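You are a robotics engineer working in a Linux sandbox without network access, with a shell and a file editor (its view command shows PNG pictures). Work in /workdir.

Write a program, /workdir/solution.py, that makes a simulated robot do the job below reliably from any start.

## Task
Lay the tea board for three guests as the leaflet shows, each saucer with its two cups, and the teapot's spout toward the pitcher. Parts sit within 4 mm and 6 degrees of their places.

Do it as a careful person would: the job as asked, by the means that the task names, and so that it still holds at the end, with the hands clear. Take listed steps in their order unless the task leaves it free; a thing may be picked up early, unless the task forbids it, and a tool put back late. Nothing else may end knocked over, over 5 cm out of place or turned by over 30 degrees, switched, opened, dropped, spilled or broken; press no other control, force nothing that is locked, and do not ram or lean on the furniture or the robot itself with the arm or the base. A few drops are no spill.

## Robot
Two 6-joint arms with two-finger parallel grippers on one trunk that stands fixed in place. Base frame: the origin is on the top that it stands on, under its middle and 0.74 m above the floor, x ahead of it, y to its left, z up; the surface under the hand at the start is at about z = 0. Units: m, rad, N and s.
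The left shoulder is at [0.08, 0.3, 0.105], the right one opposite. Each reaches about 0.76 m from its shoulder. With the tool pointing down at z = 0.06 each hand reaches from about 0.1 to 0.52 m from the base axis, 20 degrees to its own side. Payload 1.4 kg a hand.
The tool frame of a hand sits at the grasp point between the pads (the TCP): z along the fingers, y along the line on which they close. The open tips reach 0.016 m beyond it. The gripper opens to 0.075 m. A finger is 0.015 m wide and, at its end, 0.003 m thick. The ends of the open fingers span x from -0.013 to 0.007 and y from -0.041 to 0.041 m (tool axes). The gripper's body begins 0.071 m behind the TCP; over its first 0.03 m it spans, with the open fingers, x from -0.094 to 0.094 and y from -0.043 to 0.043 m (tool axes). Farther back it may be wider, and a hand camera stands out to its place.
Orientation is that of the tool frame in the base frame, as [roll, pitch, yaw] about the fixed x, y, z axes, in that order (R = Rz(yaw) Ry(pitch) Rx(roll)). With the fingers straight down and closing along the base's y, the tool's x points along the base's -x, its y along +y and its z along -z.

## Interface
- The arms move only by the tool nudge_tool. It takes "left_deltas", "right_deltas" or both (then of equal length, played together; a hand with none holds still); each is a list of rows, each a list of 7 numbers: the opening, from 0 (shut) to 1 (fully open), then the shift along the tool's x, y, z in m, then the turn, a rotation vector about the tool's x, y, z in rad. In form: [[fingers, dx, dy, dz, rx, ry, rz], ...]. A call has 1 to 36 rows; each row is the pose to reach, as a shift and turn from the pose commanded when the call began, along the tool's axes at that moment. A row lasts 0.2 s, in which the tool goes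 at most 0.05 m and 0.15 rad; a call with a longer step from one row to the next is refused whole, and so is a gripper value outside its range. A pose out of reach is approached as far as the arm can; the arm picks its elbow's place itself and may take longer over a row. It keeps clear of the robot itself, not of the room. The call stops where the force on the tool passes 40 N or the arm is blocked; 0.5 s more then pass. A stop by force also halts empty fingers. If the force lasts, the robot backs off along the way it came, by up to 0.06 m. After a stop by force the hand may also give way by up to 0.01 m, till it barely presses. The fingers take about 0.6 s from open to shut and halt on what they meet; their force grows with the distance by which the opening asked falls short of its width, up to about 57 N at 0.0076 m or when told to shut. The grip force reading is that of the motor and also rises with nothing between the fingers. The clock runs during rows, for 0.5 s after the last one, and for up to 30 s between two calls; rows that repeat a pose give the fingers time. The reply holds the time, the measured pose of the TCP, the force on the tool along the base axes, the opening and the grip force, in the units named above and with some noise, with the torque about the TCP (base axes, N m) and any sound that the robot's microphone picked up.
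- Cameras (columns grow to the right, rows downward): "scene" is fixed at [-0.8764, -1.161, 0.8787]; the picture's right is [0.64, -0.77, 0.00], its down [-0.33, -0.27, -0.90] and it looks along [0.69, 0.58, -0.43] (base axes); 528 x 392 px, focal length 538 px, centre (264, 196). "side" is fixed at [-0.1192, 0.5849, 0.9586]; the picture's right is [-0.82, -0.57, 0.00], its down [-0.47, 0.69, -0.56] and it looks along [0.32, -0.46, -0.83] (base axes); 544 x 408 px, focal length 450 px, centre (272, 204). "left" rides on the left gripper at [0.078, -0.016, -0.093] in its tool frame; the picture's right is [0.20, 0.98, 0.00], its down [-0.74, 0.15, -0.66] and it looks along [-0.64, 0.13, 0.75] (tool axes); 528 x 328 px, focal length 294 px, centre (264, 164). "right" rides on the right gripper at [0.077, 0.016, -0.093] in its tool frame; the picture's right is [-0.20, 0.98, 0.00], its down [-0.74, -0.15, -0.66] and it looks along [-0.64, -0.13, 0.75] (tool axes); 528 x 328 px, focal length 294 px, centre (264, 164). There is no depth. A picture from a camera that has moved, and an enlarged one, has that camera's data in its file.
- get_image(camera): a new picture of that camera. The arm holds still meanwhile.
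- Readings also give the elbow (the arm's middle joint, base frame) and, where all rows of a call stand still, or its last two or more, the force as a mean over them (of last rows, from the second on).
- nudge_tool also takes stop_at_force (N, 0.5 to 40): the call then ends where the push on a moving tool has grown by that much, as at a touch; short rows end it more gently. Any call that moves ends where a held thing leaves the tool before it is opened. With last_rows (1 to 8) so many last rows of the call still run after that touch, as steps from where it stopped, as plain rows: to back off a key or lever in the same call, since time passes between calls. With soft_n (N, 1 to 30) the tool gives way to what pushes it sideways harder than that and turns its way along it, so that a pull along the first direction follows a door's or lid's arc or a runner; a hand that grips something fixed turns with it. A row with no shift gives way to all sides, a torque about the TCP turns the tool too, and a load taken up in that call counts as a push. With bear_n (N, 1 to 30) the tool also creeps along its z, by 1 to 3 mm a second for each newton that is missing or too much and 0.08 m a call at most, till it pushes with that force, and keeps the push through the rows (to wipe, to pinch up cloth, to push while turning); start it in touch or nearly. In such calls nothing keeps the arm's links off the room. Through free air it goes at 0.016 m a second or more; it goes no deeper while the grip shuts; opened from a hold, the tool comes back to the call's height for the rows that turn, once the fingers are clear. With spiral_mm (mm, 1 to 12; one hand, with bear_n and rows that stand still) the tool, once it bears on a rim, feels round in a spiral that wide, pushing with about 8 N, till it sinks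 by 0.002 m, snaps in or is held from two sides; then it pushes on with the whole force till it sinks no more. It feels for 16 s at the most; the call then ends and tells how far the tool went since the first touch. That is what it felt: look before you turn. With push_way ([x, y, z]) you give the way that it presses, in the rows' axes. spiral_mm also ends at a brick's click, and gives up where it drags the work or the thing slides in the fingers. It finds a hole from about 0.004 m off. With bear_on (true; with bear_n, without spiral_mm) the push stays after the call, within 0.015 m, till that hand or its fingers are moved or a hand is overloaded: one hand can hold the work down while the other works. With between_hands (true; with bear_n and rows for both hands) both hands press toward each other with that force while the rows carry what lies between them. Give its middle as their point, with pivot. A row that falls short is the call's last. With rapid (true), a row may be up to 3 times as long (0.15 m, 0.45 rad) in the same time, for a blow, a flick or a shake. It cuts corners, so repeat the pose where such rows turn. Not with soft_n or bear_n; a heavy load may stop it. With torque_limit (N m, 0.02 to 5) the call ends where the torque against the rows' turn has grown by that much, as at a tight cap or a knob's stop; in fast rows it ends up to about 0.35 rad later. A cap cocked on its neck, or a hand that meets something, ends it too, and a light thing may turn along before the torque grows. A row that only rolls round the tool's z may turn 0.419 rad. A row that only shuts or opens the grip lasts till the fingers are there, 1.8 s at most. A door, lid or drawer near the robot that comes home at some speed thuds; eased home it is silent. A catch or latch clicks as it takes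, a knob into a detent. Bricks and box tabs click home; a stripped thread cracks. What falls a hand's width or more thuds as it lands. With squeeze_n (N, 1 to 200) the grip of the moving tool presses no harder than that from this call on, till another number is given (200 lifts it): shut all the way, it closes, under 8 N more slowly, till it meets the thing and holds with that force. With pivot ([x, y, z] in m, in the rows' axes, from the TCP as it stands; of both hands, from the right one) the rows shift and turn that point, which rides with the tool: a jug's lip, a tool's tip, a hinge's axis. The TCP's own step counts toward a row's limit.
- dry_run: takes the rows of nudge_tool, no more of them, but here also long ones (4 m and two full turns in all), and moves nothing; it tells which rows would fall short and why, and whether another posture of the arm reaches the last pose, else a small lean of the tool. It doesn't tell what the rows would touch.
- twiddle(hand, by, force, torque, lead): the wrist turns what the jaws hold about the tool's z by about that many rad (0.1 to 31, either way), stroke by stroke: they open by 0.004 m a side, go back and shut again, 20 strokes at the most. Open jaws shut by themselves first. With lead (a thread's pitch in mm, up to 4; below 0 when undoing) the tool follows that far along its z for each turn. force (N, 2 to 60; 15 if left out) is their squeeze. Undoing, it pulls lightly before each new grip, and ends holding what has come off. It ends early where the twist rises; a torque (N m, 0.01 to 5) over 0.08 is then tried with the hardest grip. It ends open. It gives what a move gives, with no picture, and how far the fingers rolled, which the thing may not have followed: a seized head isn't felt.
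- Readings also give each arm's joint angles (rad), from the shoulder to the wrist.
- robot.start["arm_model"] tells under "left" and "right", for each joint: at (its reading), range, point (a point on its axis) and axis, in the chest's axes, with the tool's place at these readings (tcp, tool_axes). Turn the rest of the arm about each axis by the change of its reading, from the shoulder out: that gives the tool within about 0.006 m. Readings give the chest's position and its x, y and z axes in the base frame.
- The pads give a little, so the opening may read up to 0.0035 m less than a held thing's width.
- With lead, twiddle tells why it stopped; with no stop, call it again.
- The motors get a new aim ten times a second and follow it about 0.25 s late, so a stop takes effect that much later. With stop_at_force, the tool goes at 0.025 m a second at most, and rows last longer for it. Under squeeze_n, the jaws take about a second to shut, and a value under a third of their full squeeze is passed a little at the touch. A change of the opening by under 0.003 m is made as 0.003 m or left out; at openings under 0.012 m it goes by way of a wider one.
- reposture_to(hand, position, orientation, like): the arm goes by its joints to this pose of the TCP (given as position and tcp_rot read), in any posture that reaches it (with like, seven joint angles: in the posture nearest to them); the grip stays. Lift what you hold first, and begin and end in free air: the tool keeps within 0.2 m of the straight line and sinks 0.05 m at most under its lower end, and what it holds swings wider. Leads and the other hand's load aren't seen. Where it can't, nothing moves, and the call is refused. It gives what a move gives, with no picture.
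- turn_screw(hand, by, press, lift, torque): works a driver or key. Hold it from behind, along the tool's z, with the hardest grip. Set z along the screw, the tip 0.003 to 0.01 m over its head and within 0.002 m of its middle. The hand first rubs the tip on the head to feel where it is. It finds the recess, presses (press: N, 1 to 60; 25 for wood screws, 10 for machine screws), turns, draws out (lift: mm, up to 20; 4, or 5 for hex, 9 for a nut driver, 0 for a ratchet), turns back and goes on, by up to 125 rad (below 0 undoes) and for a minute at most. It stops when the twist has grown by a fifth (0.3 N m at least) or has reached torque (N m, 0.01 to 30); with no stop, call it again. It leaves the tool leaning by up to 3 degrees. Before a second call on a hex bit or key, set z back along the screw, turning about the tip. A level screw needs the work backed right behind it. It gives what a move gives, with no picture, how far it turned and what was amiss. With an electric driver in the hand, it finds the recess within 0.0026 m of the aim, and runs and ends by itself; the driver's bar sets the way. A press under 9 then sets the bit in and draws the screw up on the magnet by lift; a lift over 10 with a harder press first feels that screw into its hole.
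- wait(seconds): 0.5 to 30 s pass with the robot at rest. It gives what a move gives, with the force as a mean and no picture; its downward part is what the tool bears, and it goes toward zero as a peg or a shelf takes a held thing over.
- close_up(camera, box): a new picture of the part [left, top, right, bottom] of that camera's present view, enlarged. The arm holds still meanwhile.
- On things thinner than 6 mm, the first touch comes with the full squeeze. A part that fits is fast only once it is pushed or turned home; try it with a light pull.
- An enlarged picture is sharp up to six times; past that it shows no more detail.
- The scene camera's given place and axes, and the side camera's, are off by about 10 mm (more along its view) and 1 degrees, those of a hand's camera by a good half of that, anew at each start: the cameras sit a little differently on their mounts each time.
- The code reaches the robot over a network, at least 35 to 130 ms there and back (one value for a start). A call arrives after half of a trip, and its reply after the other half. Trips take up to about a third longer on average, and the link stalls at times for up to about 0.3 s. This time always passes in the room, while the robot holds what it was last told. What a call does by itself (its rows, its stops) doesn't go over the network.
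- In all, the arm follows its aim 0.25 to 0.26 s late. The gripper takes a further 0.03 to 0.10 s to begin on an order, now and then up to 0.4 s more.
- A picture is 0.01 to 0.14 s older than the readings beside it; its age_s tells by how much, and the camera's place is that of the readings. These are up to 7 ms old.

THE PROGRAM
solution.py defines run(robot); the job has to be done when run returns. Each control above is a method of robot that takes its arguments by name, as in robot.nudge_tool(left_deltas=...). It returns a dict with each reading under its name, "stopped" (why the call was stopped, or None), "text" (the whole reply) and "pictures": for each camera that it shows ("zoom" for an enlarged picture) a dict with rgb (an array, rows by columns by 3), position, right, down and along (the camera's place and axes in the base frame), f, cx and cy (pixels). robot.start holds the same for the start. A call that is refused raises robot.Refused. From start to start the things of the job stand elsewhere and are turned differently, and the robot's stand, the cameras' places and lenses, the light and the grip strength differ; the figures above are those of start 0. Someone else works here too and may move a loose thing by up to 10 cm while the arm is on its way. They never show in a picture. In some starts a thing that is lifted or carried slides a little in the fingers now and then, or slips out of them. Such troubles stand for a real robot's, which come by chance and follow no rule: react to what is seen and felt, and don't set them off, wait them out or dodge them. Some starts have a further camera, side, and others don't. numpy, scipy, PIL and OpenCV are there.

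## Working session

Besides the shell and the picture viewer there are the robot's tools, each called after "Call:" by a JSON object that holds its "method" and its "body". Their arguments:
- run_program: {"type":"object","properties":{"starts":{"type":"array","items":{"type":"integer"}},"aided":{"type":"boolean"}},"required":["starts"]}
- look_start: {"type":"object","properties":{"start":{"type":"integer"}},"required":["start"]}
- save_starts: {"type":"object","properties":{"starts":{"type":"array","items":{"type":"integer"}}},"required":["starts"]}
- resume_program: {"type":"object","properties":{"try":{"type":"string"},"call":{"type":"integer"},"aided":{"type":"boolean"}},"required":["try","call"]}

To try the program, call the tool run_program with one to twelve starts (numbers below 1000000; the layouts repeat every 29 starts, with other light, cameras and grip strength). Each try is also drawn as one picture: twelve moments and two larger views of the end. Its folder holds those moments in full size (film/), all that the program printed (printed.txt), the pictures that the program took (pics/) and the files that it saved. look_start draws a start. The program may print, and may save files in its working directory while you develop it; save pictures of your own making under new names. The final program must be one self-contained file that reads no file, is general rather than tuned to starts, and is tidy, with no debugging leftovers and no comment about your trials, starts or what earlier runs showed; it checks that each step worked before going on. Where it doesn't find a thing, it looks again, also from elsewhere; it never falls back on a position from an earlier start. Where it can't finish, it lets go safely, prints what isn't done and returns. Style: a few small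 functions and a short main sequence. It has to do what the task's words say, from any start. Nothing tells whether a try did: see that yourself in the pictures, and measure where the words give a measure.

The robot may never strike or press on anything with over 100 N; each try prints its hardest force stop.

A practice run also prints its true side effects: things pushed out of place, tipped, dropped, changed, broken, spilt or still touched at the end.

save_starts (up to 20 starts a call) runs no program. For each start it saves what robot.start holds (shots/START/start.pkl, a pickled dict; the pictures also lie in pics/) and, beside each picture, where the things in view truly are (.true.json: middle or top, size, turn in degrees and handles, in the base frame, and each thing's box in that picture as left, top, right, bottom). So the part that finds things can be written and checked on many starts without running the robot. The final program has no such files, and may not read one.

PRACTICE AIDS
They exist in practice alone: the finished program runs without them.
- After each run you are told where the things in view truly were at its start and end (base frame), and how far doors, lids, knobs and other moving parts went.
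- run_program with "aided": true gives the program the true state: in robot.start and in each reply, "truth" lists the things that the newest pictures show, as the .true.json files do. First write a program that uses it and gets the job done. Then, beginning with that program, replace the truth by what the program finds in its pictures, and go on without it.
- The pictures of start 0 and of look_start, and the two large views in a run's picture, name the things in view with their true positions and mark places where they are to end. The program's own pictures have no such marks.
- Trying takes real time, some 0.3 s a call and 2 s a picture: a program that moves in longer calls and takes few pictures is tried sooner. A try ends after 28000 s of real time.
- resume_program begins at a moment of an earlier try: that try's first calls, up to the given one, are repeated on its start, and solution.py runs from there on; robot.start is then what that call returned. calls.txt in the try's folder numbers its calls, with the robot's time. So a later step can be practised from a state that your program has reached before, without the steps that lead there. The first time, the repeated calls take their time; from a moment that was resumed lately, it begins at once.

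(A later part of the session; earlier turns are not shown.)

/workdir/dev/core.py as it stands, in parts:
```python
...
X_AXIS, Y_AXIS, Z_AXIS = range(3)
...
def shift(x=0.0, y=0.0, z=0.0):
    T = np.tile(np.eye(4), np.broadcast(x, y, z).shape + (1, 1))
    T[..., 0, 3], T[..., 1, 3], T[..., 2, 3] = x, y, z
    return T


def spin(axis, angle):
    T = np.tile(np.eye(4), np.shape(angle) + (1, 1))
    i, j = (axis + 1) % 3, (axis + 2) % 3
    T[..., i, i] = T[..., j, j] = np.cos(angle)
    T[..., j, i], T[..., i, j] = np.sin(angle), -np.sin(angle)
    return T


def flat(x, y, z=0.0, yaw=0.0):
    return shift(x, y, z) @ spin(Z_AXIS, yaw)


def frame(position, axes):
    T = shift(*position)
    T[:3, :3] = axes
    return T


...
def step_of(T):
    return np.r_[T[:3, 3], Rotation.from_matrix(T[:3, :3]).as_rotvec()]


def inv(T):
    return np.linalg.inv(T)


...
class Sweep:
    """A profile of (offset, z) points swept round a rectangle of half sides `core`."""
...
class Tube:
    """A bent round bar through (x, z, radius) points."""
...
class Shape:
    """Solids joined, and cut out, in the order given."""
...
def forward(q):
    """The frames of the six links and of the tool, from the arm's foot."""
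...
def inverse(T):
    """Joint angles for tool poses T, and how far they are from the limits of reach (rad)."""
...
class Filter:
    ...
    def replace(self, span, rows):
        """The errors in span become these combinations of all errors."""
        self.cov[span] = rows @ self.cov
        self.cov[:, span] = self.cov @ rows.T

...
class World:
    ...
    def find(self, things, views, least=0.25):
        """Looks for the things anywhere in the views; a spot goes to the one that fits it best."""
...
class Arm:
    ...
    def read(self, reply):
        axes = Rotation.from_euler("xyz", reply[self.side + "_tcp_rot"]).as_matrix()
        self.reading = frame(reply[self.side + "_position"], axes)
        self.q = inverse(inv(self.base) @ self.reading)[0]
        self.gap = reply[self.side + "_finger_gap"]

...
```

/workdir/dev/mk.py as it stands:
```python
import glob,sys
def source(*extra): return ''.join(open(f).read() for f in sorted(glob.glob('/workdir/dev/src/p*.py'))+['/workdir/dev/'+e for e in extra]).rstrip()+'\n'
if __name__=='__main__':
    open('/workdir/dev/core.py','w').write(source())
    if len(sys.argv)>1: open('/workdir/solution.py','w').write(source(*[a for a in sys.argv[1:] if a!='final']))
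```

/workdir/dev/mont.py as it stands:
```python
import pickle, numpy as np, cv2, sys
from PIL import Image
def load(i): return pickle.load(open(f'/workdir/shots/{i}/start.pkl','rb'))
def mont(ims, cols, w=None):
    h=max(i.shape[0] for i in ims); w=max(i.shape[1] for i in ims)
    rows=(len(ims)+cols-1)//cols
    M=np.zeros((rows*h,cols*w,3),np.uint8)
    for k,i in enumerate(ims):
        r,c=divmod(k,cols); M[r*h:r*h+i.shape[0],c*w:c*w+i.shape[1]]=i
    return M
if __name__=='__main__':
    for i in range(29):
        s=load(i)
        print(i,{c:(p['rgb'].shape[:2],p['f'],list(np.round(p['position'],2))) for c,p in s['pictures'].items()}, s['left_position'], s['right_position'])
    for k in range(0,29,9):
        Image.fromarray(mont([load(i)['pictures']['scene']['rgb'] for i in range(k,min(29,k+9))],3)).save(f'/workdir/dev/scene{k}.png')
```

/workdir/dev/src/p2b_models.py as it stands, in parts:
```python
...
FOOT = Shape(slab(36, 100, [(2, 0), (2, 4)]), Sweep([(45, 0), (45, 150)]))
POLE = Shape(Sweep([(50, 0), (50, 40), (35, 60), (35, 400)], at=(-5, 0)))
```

View /workdir/dev/a.png

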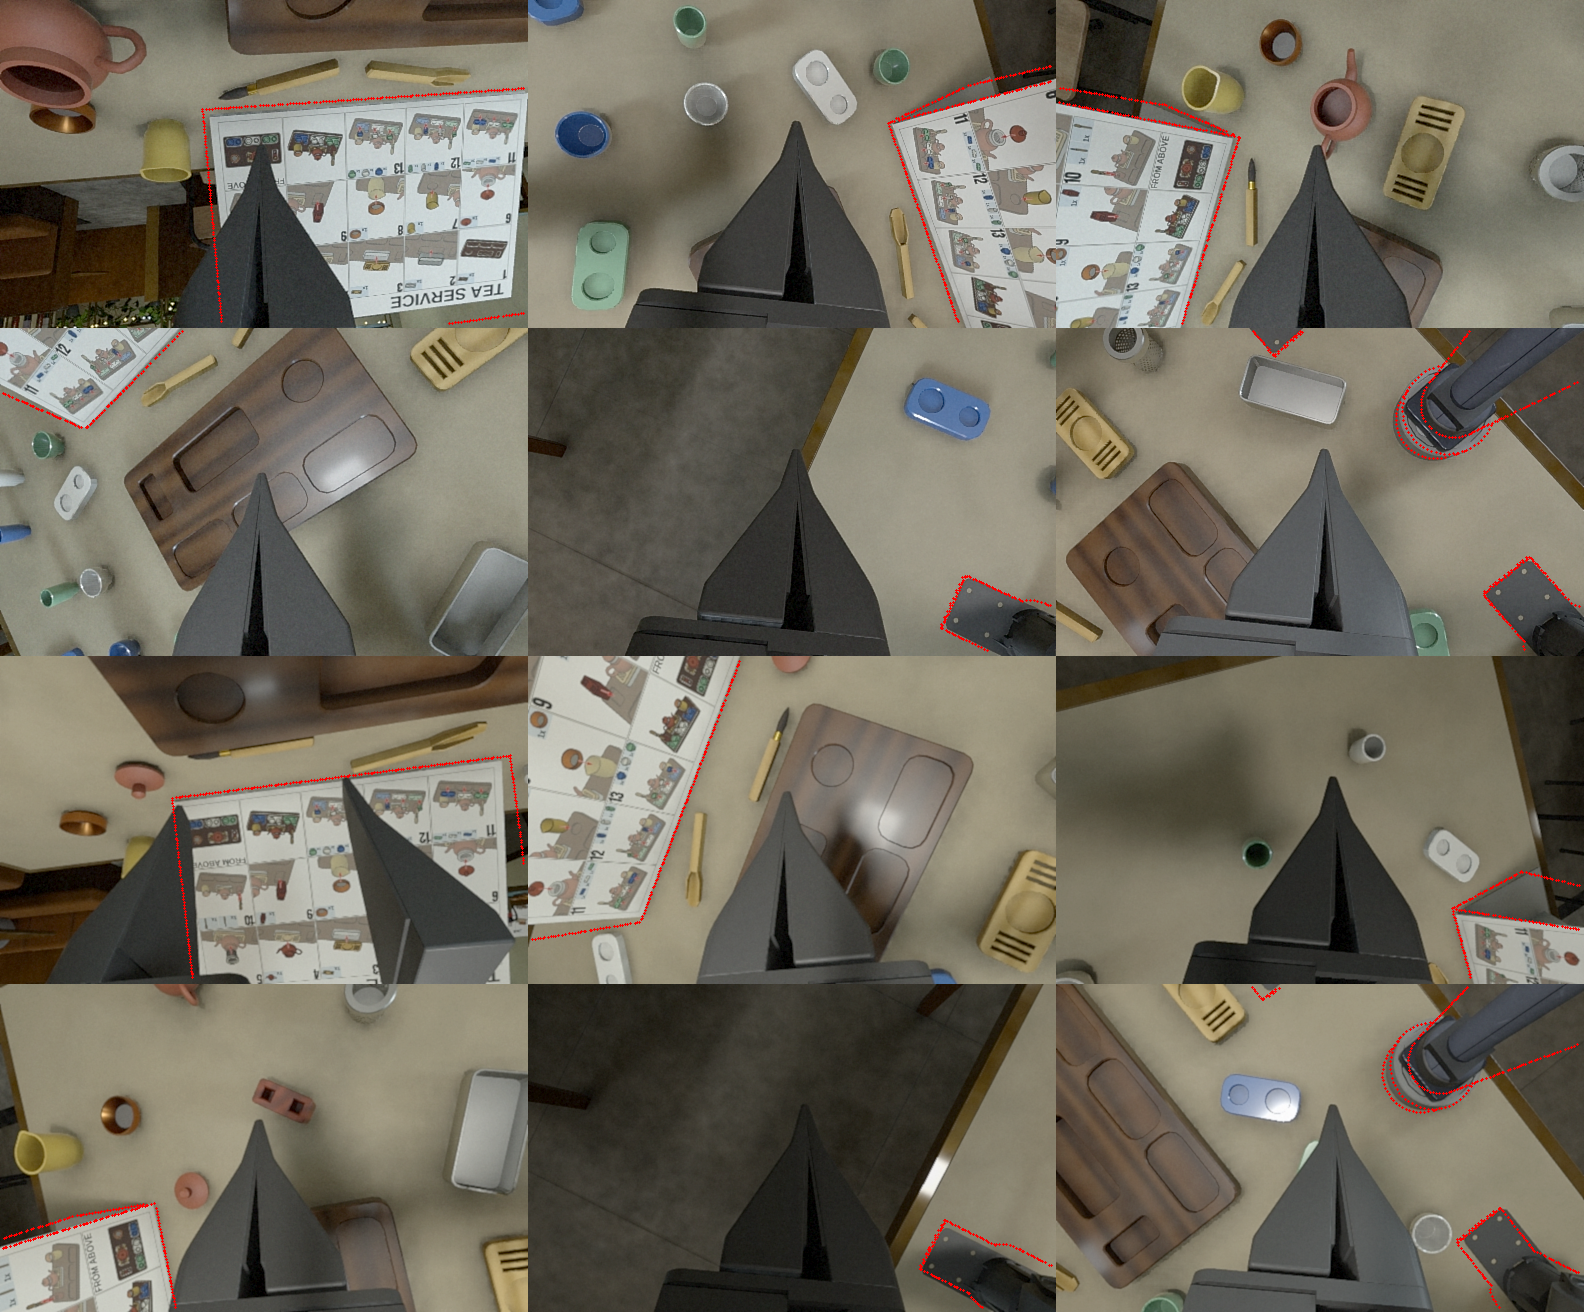

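```bash
cd /workdir/dev; python - <<'E'
p='src/p2b_models.py'; s=open(p).read()
s=s.replace("POLE = Shape(Sweep([(50, 0), (50, 40), (35, 60), (35, 400)], at=(-5, 0)))","POLE = Shape(Sweep([(50, 0), (50, 40)], at=(-5, 0)), Tube([(-5, 30, 32), (-5, 80, 32), (-60, 400, 32)]))")
open(p,'w').write(s)
E
cat > probe_servo.py <<'E'


import pickle
def run(robot):
    base = shift(0.06, 0.3); LOG = []; st = {}
    def rd(r): return frame(r["left_position"], Rotation.from_euler("xyz", r["left_tcp_rot"]).as_matrix())
    st["aim"] = rd(robot.start)
    ik = lambda T: inverse(inv(base) @ T)[0]
    def send(qs, tag):
        T = base @ forward(np.array(qs))[:, 6]
        r = robot.nudge_tool(left_deltas=[[0.5, *step_of(inv(st["aim"]) @ P)] for P in T]); st["aim"] = T[-1]
        LOG.append((tag, r["time"], qs[-1], ik(rd(r)), r["left_joint angles"], r["left_ft_force"], r["stopped"])); return ik(rd(r))
    q0 = ik(st["aim"]); q = ik(flat(0.44, 0.2, 0.135, -0.1) @ spin(Y_AXIS, np.pi - 0.45))
    send(np.linspace(q0, q, 10)[1:], "go"); send([q], "hold"); send([q] * 5, "hold")
    a = np.r_[np.arange(1, 9), np.arange(7, -13, -1), np.arange(-11, 1)] * 0.003
    for x in a: send([q + x], "ramp")
    for amp in (0.02, 0.04):
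        for sgn in (1, -1):
            send([q + sgn * 0.04], "off"); send([q], "back")
            send([q + sgn * amp * (-0.75) ** k for k in range(10)] + [q], "dither")
    rng = np.random.default_rng(0)
    for k in range(6):
        t = q + rng.normal(0, 0.012, 6); cmd = t.copy(); now = send([cmd], "new")
        for _ in range(5): cmd = cmd + t - now; now = send([cmd], "int"); LOG[-1] += (t,)
    pickle.dump(LOG, open("log.pkl", "wb"))
E
python mk.py probe_servo.py
```

```text
(no output)
```

Call:
{"method": "run_program", "body": {"starts": [0,6,9], "aided": true}}

```text
start 0: the program crashed; ended at 46 s after 52 calls; force stops 0; side effects: none; picture: runs/015_start0/film.png
truly, at the start (base frame, m): drip pan middle [0.109, -0.139, 0.015], turned -58.0 degrees; bamboo grate middle [0.347, -0.286, 0.009], turned -87.0 degrees; clay teapot middle [0.453, -0.303, 0.031], turned -87.0 degrees; teapot infuser middle [0.221, -0.316, 0.024], turned -46.0 degrees; clay lid middle [0.455, -0.476, 0.016], turned 39.0 degrees; sharing pitcher middle [0.631, -0.267, 0.033], turned 41.0 degrees; copper strainer middle [0.569, -0.358, 0.01], turned -78.0 degrees; tool block middle [0.226, -0.484, 0.025], turned -129.0 degrees; bamboo scoop middle [0.541, 0.027, 0.006], turned -14.0 degrees; pot brush middle [0.541, -0.134, 0.006], turned -160.0 degrees; green oblong saucer middle [0.193, 0.207, 0.008], turned -120.0 degrees; green tasting cup middle [0.611, 0.285, 0.015], turned 112.0 degrees; green aroma cup middle [0.387, 0.404, 0.025], turned -120.0 degrees; white oblong saucer middle [0.518, 0.293, 0.008], turned 106.0 degrees; white tasting cup middle [0.369, 0.326, 0.015], turned 76.0 degrees; white aroma cup middle [0.624, 0.404,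 0.025], turned 13.0 degrees
truly, at the end (base frame, m): drip pan middle [0.109, -0.139, 0.015], turned -58.0 degrees; bamboo grate middle [0.347, -0.286, 0.009], turned -87.0 degrees; clay teapot middle [0.453, -0.303, 0.031], turned -87.0 degrees; teapot infuser middle [0.221, -0.316, 0.024], turned -46.0 degrees; clay lid middle [0.455, -0.476, 0.016], turned 39.0 degrees; sharing pitcher middle [0.631, -0.267, 0.033], turned 41.0 degrees; copper strainer middle [0.569, -0.358, 0.01], turned -78.0 degrees; tool block middle [0.226, -0.484, 0.025], turned -129.0 degrees; bamboo scoop middle [0.541, 0.027, 0.006], turned -14.0 degrees; pot brush middle [0.541, -0.134, 0.006], turned -160.0 degrees; green oblong saucer middle [0.193, 0.207, 0.008], turned -120.0 degrees; green tasting cup middle [0.611, 0.285, 0.015], turned 112.0 degrees; green aroma cup middle [0.387, 0.404, 0.025], turned -120.0 degrees; white oblong saucer middle [0.518, 0.293, 0.008], turned 106.0 degrees; white tasting cup middle [0.369, 0.326, 0.015], turned 76.0 degrees; white aroma cup middle [0.624, 0.404, 0.025], turned 13.0 degrees
Traceback (most recent call last):
  File "solution.py", line 1014, in run
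    send([q + sgn * amp * (-0.75) ** k for k in range(10)] + [q], "dither")
    ~~~~^^^^^^^^^^^^^^^^^^^^^^^^^^^^^^^^^^^^^^^^^^^^^^^^^^^^^^^^^^^^^^^^^^^
  File "solution.py", line 1005, in send
    r = robot.nudge_tool(left_deltas=[[0.5, *step_of(inv(st["aim"]) @ P)] for P in T]); st["aim"] = T[-1]
Refused: row 2 steps farther than a row can; nothing moved

start 6: the program crashed; ended at 46 s after 52 calls; force stops 0; side effects: none; picture: runs/015_start6/film.png
truly, at the start (base frame, m): drip pan middle [0.19, -0.422, 0.015], turned 178.0 degrees; bamboo grate middle [0.374, -0.419, 0.009], turned -93.0 degrees; clay teapot middle [0.475, -0.405, 0.031], turned -81.0 degrees; teapot infuser middle [0.469, -0.552, 0.024], turned -176.0 degrees; clay lid middle [0.145, -0.152, 0.016], turned 101.0 degrees; sharing pitcher middle [0.746, -0.388, 0.033], turned 48.0 degrees; copper strainer middle [0.584, -0.391, 0.01], turned 134.0 degrees; tool block middle [0.253, -0.33, 0.025], turned 1.0 degrees; bamboo scoop middle [0.518, 0.0, 0.006], turned -12.0 degrees; pot brush middle [0.527, -0.193, 0.006], turned 166.0 degrees; green oblong saucer middle [0.411, 0.401, 0.008], turned 69.0 degrees; green tasting cup middle [0.367, 0.25, 0.015], turned -108.0 degrees; green aroma cup middle [0.245, 0.219, 0.025], turned 101.0 degrees; white oblong saucer middle [0.454, 0.163, 0.008], turned -79.0 degrees; white tasting cup middle [0.145, 0.232, 0.015], turned 58.0 degrees; white aroma cup middle [0.614, 0.257, 0.025], turned -116.0 degrees
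truly, at the end (base frame, m): drip pan middle [0.19, -0.422, 0.015], turned 178.0 degrees; bamboo grate middle [0.374, -0.419, 0.009], turned -93.0 degrees; clay teapot middle [0.475, -0.405, 0.031], turned -81.0 degrees; teapot infuser middle [0.469, -0.552, 0.024], turned -176.0 degrees; clay lid middle [0.145, -0.152, 0.016], turned 101.0 degrees; sharing pitcher middle [0.746, -0.388, 0.033], turned 48.0 degrees; copper strainer middle [0.584, -0.391, 0.01], turned 134.0 degrees; tool block middle [0.253, -0.33, 0.025], turned 1.0 degrees; bamboo scoop middle [0.518, 0.0, 0.006], turned -12.0 degrees; pot brush middle [0.527, -0.193, 0.006], turned 166.0 degrees; green oblong saucer middle [0.411, 0.401, 0.008], turned 69.0 degrees; green tasting cup middle [0.367, 0.25, 0.015], turned -108.0 degrees; green aroma cup middle [0.245, 0.219, 0.025], turned 101.0 degrees; white oblong saucer middle [0.454, 0.163, 0.008], turned -79.0 degrees; white tasting cup middle [0.145, 0.232, 0.015], turned 58.0 degrees; white aroma cup middle [0.614, 0.257, 0.025], turned -116.0 degrees
Traceback (most recent call last):
  File "solution.py", line 1014, in run
    send([q + sgn * amp * (-0.75) ** k for k in range(10)] + [q], "dither")
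    ~~~~^^^^^^^^^^^^^^^^^^^^^^^^^^^^^^^^^^^^^^^^^^^^^^^^^^^^^^^^^^^^^^^^^^^
  File "solution.py", line 1005, in send
    r = robot.nudge_tool(left_deltas=[[0.5, *step_of(inv(st["aim"]) @ P)] for P in T]); st["aim"] = T[-1]
Refused: row 2 steps farther than a row can; nothing moved

start 9: the program crashed; ended at 0 s after 1 calls; force stops 0; side effects: none; picture: runs/015_start9/film.png
truly, at the start (base frame, m): drip pan middle [0.123, 0.144, 0.015], turned 54.0 degrees; bamboo grate middle [0.29, -0.072, 0.009], turned -100.0 degrees; clay teapot middle [0.463, -0.089, 0.031], turned -87.0 degrees; teapot infuser middle [0.377, -0.236, 0.024], turned 105.0 degrees; clay lid middle [0.448, -0.34, 0.016], turned -151.0 degrees; sharing pitcher middle [0.548, -0.016, 0.033], turned -90.0 degrees; copper strainer middle [0.695, -0.147, 0.01], turned 131.0 degrees; tool block middle [0.173, 0.001, 0.025], turned -123.0 degrees; bamboo scoop middle [0.552, 0.299, 0.006], turned 3.0 degrees; pot brush middle [0.541, 0.125, 0.006], turned -165.0 degrees; green oblong saucer middle [0.389, 0.543, 0.008], turned 92.0 degrees; green tasting cup middle [0.631, 0.461, 0.015], turned 19.0 degrees; green aroma cup middle [0.122, 0.633, 0.025], turned 176.0 degrees; white oblong saucer middle [0.518, 0.433, 0.008], turned 172.0 degrees; white tasting cup middle [0.232, 0.502, 0.015], turned -108.0 degrees; white aroma cup middle [0.511, 0.651, 0.025], turned -127.0 degrees
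truly, at the end (base frame, m): drip pan middle [0.123, 0.144, 0.015], turned 54.0 degrees; bamboo grate middle [0.29, -0.072, 0.009], turned -100.0 degrees; clay teapot middle [0.463, -0.089, 0.031], turned -87.0 degrees; teapot infuser middle [0.377, -0.236, 0.024], turned 105.0 degrees; clay lid middle [0.448, -0.34, 0.016], turned -151.0 degrees; sharing pitcher middle [0.548, -0.016, 0.033], turned -90.0 degrees; copper strainer middle [0.695, -0.147, 0.01], turned 131.0 degrees; tool block middle [0.173, 0.001, 0.025], turned -123.0 degrees; bamboo scoop middle [0.552, 0.299, 0.006], turned 3.0 degrees; pot brush middle [0.541, 0.125, 0.006], turned -165.0 degrees; green oblong saucer middle [0.389, 0.543, 0.008], turned 92.0 degrees; green tasting cup middle [0.631, 0.461, 0.015], turned 19.0 degrees; green aroma cup middle [0.122, 0.633, 0.025], turned 176.0 degrees; white oblong saucer middle [0.518, 0.433, 0.008], turned 172.0 degrees; white tasting cup middle [0.232, 0.502, 0.015], turned -108.0 degrees; white aroma cup middle [0.511, 0.651, 0.025], turned -127.0 degrees
Traceback (most recent call last):
  File "solution.py", line 1008, in run
    send(np.linspace(q0, q, 10)[1:], "go"); send([q], "hold"); send([q] * 5, "hold")
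    ~~~~^^^^^^^^^^^^^^^^^^^^^^^^^^^^^^^^^^
  File "solution.py", line 1005, in send
    r = robot.nudge_tool(left_deltas=[[0.5, *step_of(inv(st["aim"]) @ P)] for P in T]); st["aim"] = T[-1]
Refused: row 4 steps farther than a row can; nothing moved
```

```bash
cd /workdir/dev; sed -i 's/np.linspace(q0, q, 10)/np.linspace(q0, q, 30)/; s/for amp in (0.02, 0.04)/for amp in (0.012, 0.02)/; s/sgn \* 0.04\]/sgn * 0.025]/' probe_servo.py; python mk.py probe_servo.py; python - <<'E'
from mont import load
for i in range(0,29,3): s=load(i); print(i,s['left_position'],s['left_tcp_rot'],s['right_position'],s['right_tcp_rot'])
E
```

```text
0 [0.3986, 0.2971, 0.1327] [-3.136, 0.004, -3.138] [0.3976, -0.2977, 0.131] [3.138, 0.0, 3.138]
3 [0.1584, 0.5398, 0.1334] [3.133, -0.007, -3.138] [0.3991, -0.2974, 0.1306] [3.136, 0.003, 3.138]
6 [0.3969, 0.2978, 0.1216] [-3.14, -0.003, -3.136] [0.3998, -0.2974, 0.1306] [3.136, 0.009, 3.136]
9 [0.1582, 0.5395, 0.1323] [3.133, -0.007, -3.136] [0.3991, -0.2975, 0.1309] [3.136, 0.005, 3.135]
12 [0.3969, 0.2975, 0.1322] [-3.136, -0.004, -3.136] [0.158, -0.5387, 0.1314] [-3.136, -0.007, 3.138]
15 [0.1728, 0.5335, 0.132] [3.136, -0.005, -3.138] [0.3988, -0.2975, 0.1308] [3.136, 0.005, 3.136]
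18 [0.399, 0.2975, 0.132] [-3.137, 0.005, -3.136] [0.3988, -0.2973, 0.1311] [3.134, 0.007, 3.138]
21 [0.1874, 0.6262, 0.1151] [3.135, -0.003, -3.136] [0.3982, -0.2979, 0.131] [3.138, 0.002, 3.137]
24 [0.1983, 0.6225, 0.1196] [3.135, -0.005, -3.138] [0.3987, -0.2975, 0.1311] [3.137, 0.005, 3.138]
27 [0.3992, 0.2972, 0.1297] [-3.137, 0.005, -3.138] [0.4, -0.2975, 0.1307] [3.135, 0.009, 3.136]
```

Call:
{"method": "run_program", "body": {"starts": [0,6,9], "aided": true}}

```text
start 0: the program ran to its end; ended at 84 s after 91 calls; force stops 0; side effects: none; picture: runs/016_start0/film.png
truly, at the start (base frame, m): drip pan middle [0.109, -0.139, 0.015], turned -58.0 degrees; bamboo grate middle [0.347, -0.286, 0.009], turned -87.0 degrees; clay teapot middle [0.453, -0.303, 0.031], turned -87.0 degrees; teapot infuser middle [0.221, -0.316, 0.024], turned -46.0 degrees; clay lid middle [0.455, -0.476, 0.016], turned 39.0 degrees; sharing pitcher middle [0.631, -0.267, 0.033], turned 41.0 degrees; copper strainer middle [0.569, -0.358, 0.01], turned -78.0 degrees; tool block middle [0.226, -0.484, 0.025], turned -129.0 degrees; bamboo scoop middle [0.541, 0.027, 0.006], turned -14.0 degrees; pot brush middle [0.541, -0.134, 0.006], turned -160.0 degrees; green oblong saucer middle [0.193, 0.207, 0.008], turned -120.0 degrees; green tasting cup middle [0.611, 0.285, 0.015], turned 112.0 degrees; green aroma cup middle [0.387, 0.404, 0.025], turned -120.0 degrees; white oblong saucer middle [0.518, 0.293, 0.008], turned 106.0 degrees; white tasting cup middle [0.369, 0.326, 0.015], turned 76.0 degrees; white aroma cup middle [0.624, 0.404, 0.025], turned 13.0 degrees
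truly, at the end (base frame, m): drip pan middle [0.109, -0.139, 0.015], turned -58.0 degrees; bamboo grate middle [0.347, -0.286, 0.009], turned -87.0 degrees; clay teapot middle [0.453, -0.303, 0.031], turned -87.0 degrees; teapot infuser middle [0.221, -0.316, 0.024], turned -46.0 degrees; clay lid middle [0.455, -0.476, 0.016], turned 39.0 degrees; sharing pitcher middle [0.631, -0.267, 0.033], turned 41.0 degrees; copper strainer middle [0.569, -0.358, 0.01], turned -78.0 degrees; tool block middle [0.226, -0.484, 0.025], turned -129.0 degrees; bamboo scoop middle [0.541, 0.027, 0.006], turned -14.0 degrees; pot brush middle [0.541, -0.134, 0.006], turned -160.0 degrees; green oblong saucer middle [0.193, 0.207, 0.008], turned -120.0 degrees; green tasting cup middle [0.611, 0.285, 0.015], turned 112.0 degrees; green aroma cup middle [0.387, 0.404, 0.025], turned -120.0 degrees; white oblong saucer middle [0.518, 0.293, 0.008], turned 106.0 degrees; white tasting cup middle [0.369, 0.326, 0.015], turned 76.0 degrees; white aroma cup middle [0.624, 0.404, 0.025], turned 13.0 degrees

start 6: the program ran to its end; ended at 85 s after 91 calls; force stops 0; side effects: none; picture: runs/016_start6/film.png
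truly, at the start (base frame, m): drip pan middle [0.19, -0.422, 0.015], turned 178.0 degrees; bamboo grate middle [0.374, -0.419, 0.009], turned -93.0 degrees; clay teapot middle [0.475, -0.405, 0.031], turned -81.0 degrees; teapot infuser middle [0.469, -0.552, 0.024], turned -176.0 degrees; clay lid middle [0.145, -0.152, 0.016], turned 101.0 degrees; sharing pitcher middle [0.746, -0.388, 0.033], turned 48.0 degrees; copper strainer middle [0.584, -0.391, 0.01], turned 134.0 degrees; tool block middle [0.253, -0.33, 0.025], turned 1.0 degrees; bamboo scoop middle [0.518, 0.0, 0.006], turned -12.0 degrees; pot brush middle [0.527, -0.193, 0.006], turned 166.0 degrees; green oblong saucer middle [0.411, 0.401, 0.008], turned 69.0 degrees; green tasting cup middle [0.367, 0.25, 0.015], turned -108.0 degrees; green aroma cup middle [0.245, 0.219, 0.025], turned 101.0 degrees; white oblong saucer middle [0.454, 0.163, 0.008], turned -79.0 degrees; white tasting cup middle [0.145, 0.232, 0.015], turned 58.0 degrees; white aroma cup middle [0.614, 0.257, 0.025], turned -116.0 degrees
truly, at the end (base frame, m): drip pan middle [0.19, -0.422, 0.015], turned 178.0 degrees; bamboo grate middle [0.374, -0.419, 0.009], turned -93.0 degrees; clay teapot middle [0.475, -0.405, 0.031], turned -81.0 degrees; teapot infuser middle [0.469, -0.552, 0.024], turned -176.0 degrees; clay lid middle [0.145, -0.152, 0.016], turned 101.0 degrees; sharing pitcher middle [0.746, -0.388, 0.033], turned 48.0 degrees; copper strainer middle [0.584, -0.391, 0.01], turned 134.0 degrees; tool block middle [0.253, -0.33, 0.025], turned 1.0 degrees; bamboo scoop middle [0.518, 0.0, 0.006], turned -12.0 degrees; pot brush middle [0.527, -0.193, 0.006], turned 166.0 degrees; green oblong saucer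 middle [0.411, 0.401, 0.008], turned 69.0 degrees; green tasting cup middle [0.367, 0.25, 0.015], turned -108.0 degrees; green aroma cup middle [0.245, 0.219, 0.025], turned 101.0 degrees; white oblong saucer middle [0.454, 0.163, 0.008], turned -79.0 degrees; white tasting cup middle [0.145, 0.232, 0.015], turned 58.0 degrees; white aroma cup middle [0.614, 0.257, 0.025], turned -116.0 degrees

start 9: the program ran to its end; ended at 92 s after 91 calls; force stops 0; side effects: none; picture: runs/016_start9/film.png
truly, at the start (base frame, m): drip pan middle [0.123, 0.144, 0.015], turned 54.0 degrees; bamboo grate middle [0.29, -0.072, 0.009], turned -100.0 degrees; clay teapot middle [0.463, -0.089, 0.031], turned -87.0 degrees; teapot infuser middle [0.377, -0.236, 0.024], turned 105.0 degrees; clay lid middle [0.448, -0.34, 0.016], turned -151.0 degrees; sharing pitcher middle [0.548, -0.016, 0.033], turned -90.0 degrees; copper strainer middle [0.695, -0.147, 0.01], turned 131.0 degrees; tool block middle [0.173, 0.001, 0.025], turned -123.0 degrees; bamboo scoop middle [0.552, 0.299, 0.006], turned 3.0 degrees; pot brush middle [0.541, 0.125, 0.006], turned -165.0 degrees; green oblong saucer middle [0.389, 0.543, 0.008], turned 92.0 degrees; green tasting cup middle [0.631, 0.461, 0.015], turned 19.0 degrees; green aroma cup middle [0.122, 0.633, 0.025], turned 176.0 degrees; white oblong saucer middle [0.518, 0.433, 0.008], turned 172.0 degrees; white tasting cup middle [0.232, 0.502, 0.015], turned -108.0 degrees; white aroma cup middle [0.511, 0.651, 0.025], turned -127.0 degrees
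truly, at the end (base frame, m): drip pan middle [0.123, 0.144, 0.015], turned 54.0 degrees; bamboo grate middle [0.29, -0.072, 0.009], turned -100.0 degrees; clay teapot middle [0.463, -0.089, 0.031], turned -87.0 degrees; teapot infuser middle [0.377, -0.236, 0.024], turned 105.0 degrees; clay lid middle [0.448, -0.34, 0.016], turned -151.0 degrees; sharing pitcher middle [0.548, -0.016, 0.033], turned -90.0 degrees; copper strainer middle [0.695, -0.147, 0.01], turned 131.0 degrees; tool block middle [0.173, 0.001, 0.025], turned -123.0 degrees; bamboo scoop middle [0.552, 0.299, 0.006], turned 3.0 degrees; pot brush middle [0.541, 0.125, 0.006], turned -165.0 degrees; green oblong saucer middle [0.389, 0.543, 0.008], turned 92.0 degrees; green tasting cup middle [0.631, 0.461, 0.015], turned 19.0 degrees; green aroma cup middle [0.122, 0.633, 0.025], turned 176.0 degrees; white oblong saucer middle [0.518, 0.433, 0.008], turned 172.0 degrees; white tasting cup middle [0.232, 0.502, 0.015], turned -108.0 degrees; white aroma cup middle [0.511, 0.651, 0.025], turned -127.0 degrees
```

```bash
cd /workdir/dev; python - <<'E'
import pickle,numpy as np
from core import *
np.set_printoptions(precision=1,suppress=True,linewidth=200)
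for s in (0,6,9):
    L=pickle.load(open(f'/workdir/runs/016_start{s}/log.pkl','rb')); q=L[0][2]; print('start',s,q.round(2))
    for k,l in enumerate(L):
        if l[0]=='ramp' and (k%4 or s==9): continue
        if l[0] in('off',): continue
        if l[0]=='new' or (l[0]=='int' and k>len(L)-13 and s!=9): 
            t=L[k+1][7] if l[0]=='new' else l[7]
            if k>len(L)-13: print(l[0],'cmd-t',(l[2]-t)*1e3,'got-t',(l[3]-t)*1e3,(forward(l[3])[6,:3,3]-forward(t)[6,:3,3])*1e3)
            continue
        if l[0]!='int': print(l[0],round(l[1],1),round((l[2]-q)[0]*1e3),(l[3]-q)*1e3,np.array(l[5]))
E
```

```text
start 0 [-0.3  0.2 -0.   0.9  0.1 -0.1]
go 6.4 0 [  1.5   7.9 -11.5  14.8  -6.    4.7] [ 3.3 -1.5  0.9]
hold 7.1 0 [  1.3   8.  -11.6  14.8  -5.9   4.5] [ 2.7 -0.2  0.8]
hold 8.7 0 [  1.2   7.7 -11.1  14.7  -5.9   4.4] [ 2.7 -0.4  1.2]
ramp 10.3 6 [ 6.8  4.5  2.2  8.3 -0.7  7.4] [-3.3 -0.6 -1. ]
ramp 13.3 18 [19.1 12.9 20.7 15.1  8.6 16.5] [ 0.2 -0.7  1.6]
ramp 16.4 18 [22.5 21.3 18.4 18.5 13.8 24.6] [-3.5  0.1 -2.1]
ramp 19.4 6 [ 9.7 10.1  5.5  9.4  5.1 13. ] [-2.7  1.  -1.8]
ramp 22.5 -6 [-4.3 -3.6 -6.6 -2.7 -4.8  1.2] [-1.7  0.2 -2.4]
ramp 25.5 -18 [-15.  -13.8 -19.2 -12.3 -14.8 -15.4] [-0.6  0.5 -1.1]
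ramp 28.6 -30 [-29.2 -24.7 -37.  -19.4 -22.7 -29.6] [-0.6  0.8 -0.8]
ramp 31.7 -30 [-28.5 -33.5 -24.2 -31.4 -31.2 -32.6] [ 2.4 -1.5  1.2]
ramp 34.7 -18 [-18.4 -16.7 -23.6 -17.3 -25.3 -20.8] [-0.9  0.  -1. ]
ramp 37.8 -6 [ -4.   -6.8  -7.5  -6.1 -12.5  -8.7] [ 0.1 -1.3  1. ]
back 40.8 0 [ 1.1  1.5  8.6 -0.3  3.6  2.6] [-1.1  0.4 -1.7]
dither 43.6 0 [ 1.5  1.3 -5.4  2.  -0.4  2.9] [-1.1 -0.4 -0.7]
back 45.1 0 [-1.9 -3.9  0.7 -4.2 -1.6 -3.3] [ 1.9 -1.2  1.5]
dither 47.9 0 [ 3.7  1.3  1.3  0.1 -2.6  1. ] [-0.3  1.  -1.1]
back 49.5 0 [ 4.3  1.3  8.6 -1.6  1.4  5.6] [-1.6  0.5 -2.1]
dither 52.3 0 [ 1.6  0.5  1.8  0.6 -0.8 -2.7] [ 2.  -1.   1.4]
back 53.8 0 [-4.8 -2.4 -3.3 -3.7 -2.  -5.7] [-1.3 -1.3  0.2]
dither 56.5 0 [ 0.6  4.6 -6.9  7.2 -1.1 -2.9] [0.2 0.8 0.9]
new cmd-t [0. 0. 0. 0. 0. 0.] got-t [-0.8  5.7 -2.5  5.6 -0.8  0.5] [-0.6 -0.3 -1.7]
int cmd-t [ 0.8 -5.7  2.5 -5.6  0.8 -0.5] got-t [ 0.4  0.8 -1.9 -2.5 -2.1 -0.2] [ 1.  -0.5  0.5]
int cmd-t [ 0.3 -6.5  4.4 -3.1  3.  -0.3] got-t [ 1.  -0.7 -0.9 -2.1 -2.4  0.3] [ 0.7 -0.2  0.7]
int cmd-t [-0.7 -5.8  5.3 -1.   5.4 -0.7] got-t [-2.8 -1.4 -1.9  2.6  3.6 -0.6] [-0.3 -0.5  1. ]
int cmd-t [ 2.1 -4.4  7.2 -3.5  1.8 -0.1] got-t [-1.2 -1.5 -0.4  1.9  1.7 -1.1] [-0.4 -0.2  0.6]
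int cmd-t [ 3.3 -2.9  7.6 -5.5  0.1  0.9] got-t [ 2.6 -1.   1.5  3.1 -1.2  1.2] [-0.8  1.1 -0.3]
new cmd-t [0. 0. 0. 0. 0. 0.] got-t [ 2.1  3.  -5.6  2.5 -2.8 -1.2] [0.8 0.1 0.5]
int cmd-t [-2.1 -3.   5.6 -2.5  2.8  1.2] got-t [ 1.8  2.2 -0.5  1.1 -4.   0.2] [-0.1  0.1 -0.7]
int cmd-t [-3.9 -5.2  6.1 -3.6  6.9  1. ] got-t [-4.5 -1.7  5.5 -2.1  1.8 -1. ] [-1.2 -1.2 -0.9]
int cmd-t [ 0.6 -3.4  0.6 -1.5  5.1  2. ] got-t [-0.4 -0.2 -2.6 -0.6  1.5 -0.5] [ 0.7 -0.1  1. ]
int cmd-t [ 1.  -3.2  3.2 -0.8  3.6  2.5] got-t [-0.5 -1.2  1.7 -1.9  1.2 -0.7] [ 0.  -0.   0.1]
int cmd-t [ 1.5 -1.9  1.5  1.1  2.3  3.2] got-t [-0.6 -1.6  2.6 -2.4  1.3 -0.8] [-0.1 -0.  -0. ]
start 6 [-0.3  0.2 -0.   0.9  0.1 -0.1]
go 6.5 0 [ 2.   1.   0.4  3.2 -3.2  5.6] [ 4.7 -0.3  1.1]
hold 7.2 0 [ 1.8  0.2  2.1  2.3 -3.1  5.4] [ 3.  -0.2  1.6]
hold 8.8 0 [ 1.8  0.2  2.1  2.3 -3.1  5.4] [ 2.7 -0.3  0.8]
ramp 10.3 6 [ 5.4  9.  -1.8  8.1  0.9  6.2] [-2.1  2.  -0.8]
ramp 13.4 18 [18.2 17.3 23.3 12.  14.3 13.5] [ 3.  -0.6  0.9]
ramp 16.5 18 [21.2 25.8 13.  23.2 18.5 21.4] [ 3.3 -1.3  1. ]
ramp 19.5 6 [ 5.9 10.3  5.1 10.1  8.6  9.5] [-0.5 -0.2 -0.3]
ramp 22.6 -6 [-3.2 -3.  -1.3 -4.7 -5.6 -0.8] [ 1.1  0.1 -0.5]
ramp 25.7 -18 [-18.7 -16.4 -17.6 -12.9 -12.5 -13.2] [-0.3  1.5 -1.4]
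ramp 28.7 -30 [-28.6 -27.3 -33.9 -22.6 -28.2 -22.8] [-1.6  0.8 -2.5]
ramp 32.0 -30 [-33.1 -32.  -30.  -29.6 -28.5 -31. ] [ 3.5 -1.1  2.1]
ramp 35.1 -18 [-18.3 -15.1 -23.  -16.2 -23.4 -21.9] [-1.9  0.9 -1.3]
ramp 38.1 -6 [ -9.   -1.4 -19.5  -0.1  -8.7 -15.7] [ 1.4 -1.4  0. ]
back 41.2 0 [0.3 1.  2.2 5.2 2.2 3.8] [ 0.2 -0.5 -1.1]
dither 44.0 0 [ 0.6  0.4  5.2 -2.6 -1.   1.8] [ 1.5 -0.1  1.6]
back 45.5 0 [ 3.7  0.2 -0.3 -4.5 -3.7 -2.1] [ 0.7 -0.5  1.8]
dither 48.3 0 [ 2.9  5.2 -5.2  4.4 -4.4  1.9] [-0.1  0.  -0.1]
back 49.8 0 [ 1.1 10.1 -5.6  3.3  5.   4.5] [-1.2  1.4 -2.4]
dither 52.6 0 [ 3.3  2.4 -1.6 -3.4 -3.4  4.6] [ 2.2  0.  -0.3]
back 54.3 0 [  5.7   2.8   2.5 -10.1  -5.1   0.7] [-4.4  1.1 -1.6]
dither 57.1 0 [ 4.5  1.   0.9  0.7 -2.9  1.7] [-0.5 -0.8 -1.7]
new cmd-t [0. 0. 0. 0. 0. 0.] got-t [-0.4  2.2  1.7  5.1  1.1  2.6] [-1.4  0.5 -1.7]
int cmd-t [ 0.4 -2.2 -1.7 -5.1 -1.1 -2.6] got-t [ 0.9 -3.4  3.3 -5.   1.5  1.2] [0.5 0.5 0.6]
int cmd-t [-0.5  1.2 -5.  -0.1 -2.6 -3.9] got-t [-1.   0.7 -5.7  0.   2.3 -0.4] [ 1.3 -0.4  1.6]
int cmd-t [ 0.5  0.5  0.7 -0.2 -4.9 -3.4] got-t [ 2.5 -1.   6.3 -2.2 -4.6  2. ] [-0.8  0.5 -1.5]
int cmd-t [-2.   1.4 -5.6  2.  -0.3 -5.5] got-t [ 0.9 -2.1  2.6 -3.5 -4.9  1.1] [ 0.1 -0.5  0.2]
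int cmd-t [-2.9  3.6 -8.2  5.6  4.6 -6.5] got-t [ -2.9   5.4 -11.7   6.6   3.7  -5.2] [ 1.1 -1.1  1.3]
new cmd-t [0. 0. 0. 0. 0. 0.] got-t [ 2.2  3.1 -1.9 -5.4 -3.1  1. ] [ 1.8 -0.1 -0.2]
int cmd-t [-2.2 -3.1  1.9  5.4  3.1 -1. ] got-t [ 2.3  1.4  0.6 -3.4 -4.5  2.7] [ 0.7  0.1 -0.5]
int cmd-t [-4.5 -4.6  1.2  8.8  7.6 -3.7] got-t [ 0.5 -1.4  2.1 -1.9 -3.7  1.1] [-0.2 -0.3 -0. ]
int cmd-t [-5.  -3.1 -0.9 10.8 11.4 -4.8] got-t [-3.5 -2.2  3.3 -0.4  8.4 -1.7] [-0.7  0.2 -0.1]
int cmd-t [-1.6 -1.  -4.1 11.2  2.9 -3. ] got-t [ 1.  -1.5  2.   1.   1.  -1.4] [-0.6  0.7 -0.1]
int cmd-t [-2.5  0.5 -6.1 10.2  1.9 -1.6] got-t [ 1.   0.2 -1.2  2.6  1.  -1.4] [-0.2  0.6  0.2]
start 9 [-0.3  0.2 -0.   0.9  0.1 -0.1]
go 6.4 0 [-2.5 -2.2  0.8  3.9 -3.6  5.3] [-1.6  1.3 -1.5]
hold 7.2 0 [-2.3 -2.2  0.8  3.7 -4.7  5.5] [-1.1  0.1 -1.1]
hold 8.9 0 [-2.3 -1.8  0.4  3.8 -4.7  5.5] [-2.4  1.1 -1.4]
back 44.9 0 [ 1.4  5.3  0.1  4.7 -0.5  4.6] [-0.2 -0.3 -2. ]
dither 47.8 0 [-1.2  0.5 -0.6 -0.  -0.9 -1.4] [-1.7  1.3 -0.6]
back 49.5 0 [-5.9 -5.5  5.5 -7.5 -2.7 -5.1] [ 0.5 -1.2  0.5]
dither 52.3 0 [-0.1  2.   2.  -1.1 -1.4 -1.6] [ 0.7  0.1 -1. ]
back 54.0 0 [-1.2  0.9  7.7 -0.2  8.4  1.5] [-1.6  1.3 -1.5]
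dither 56.9 0 [-2.8 -0.8  1.5 -2.4  2.  -0. ] [0.8 0.7 0.6]
back 58.5 0 [-0.7 -3.6  2.8 -6.7 -3.1 -2.3] [-1.9 -0.9  0.1]
dither 61.4 0 [-1.8  2.2 -1.2  1.1  0.1 -2.2] [-1.9  0.  -1. ]
new cmd-t [0. 0. 0. 0. 0. 0.] got-t [-0.9  5.5 -1.2  6.4 -1.4  3. ] [-1.1 -0.2 -2.1]
new cmd-t [0. 0. 0. 0. 0. 0.] got-t [ 0.6 -0.2 -1.  -2.6 -0.9  0.4] [ 0.8 -0.1  0.6]
```

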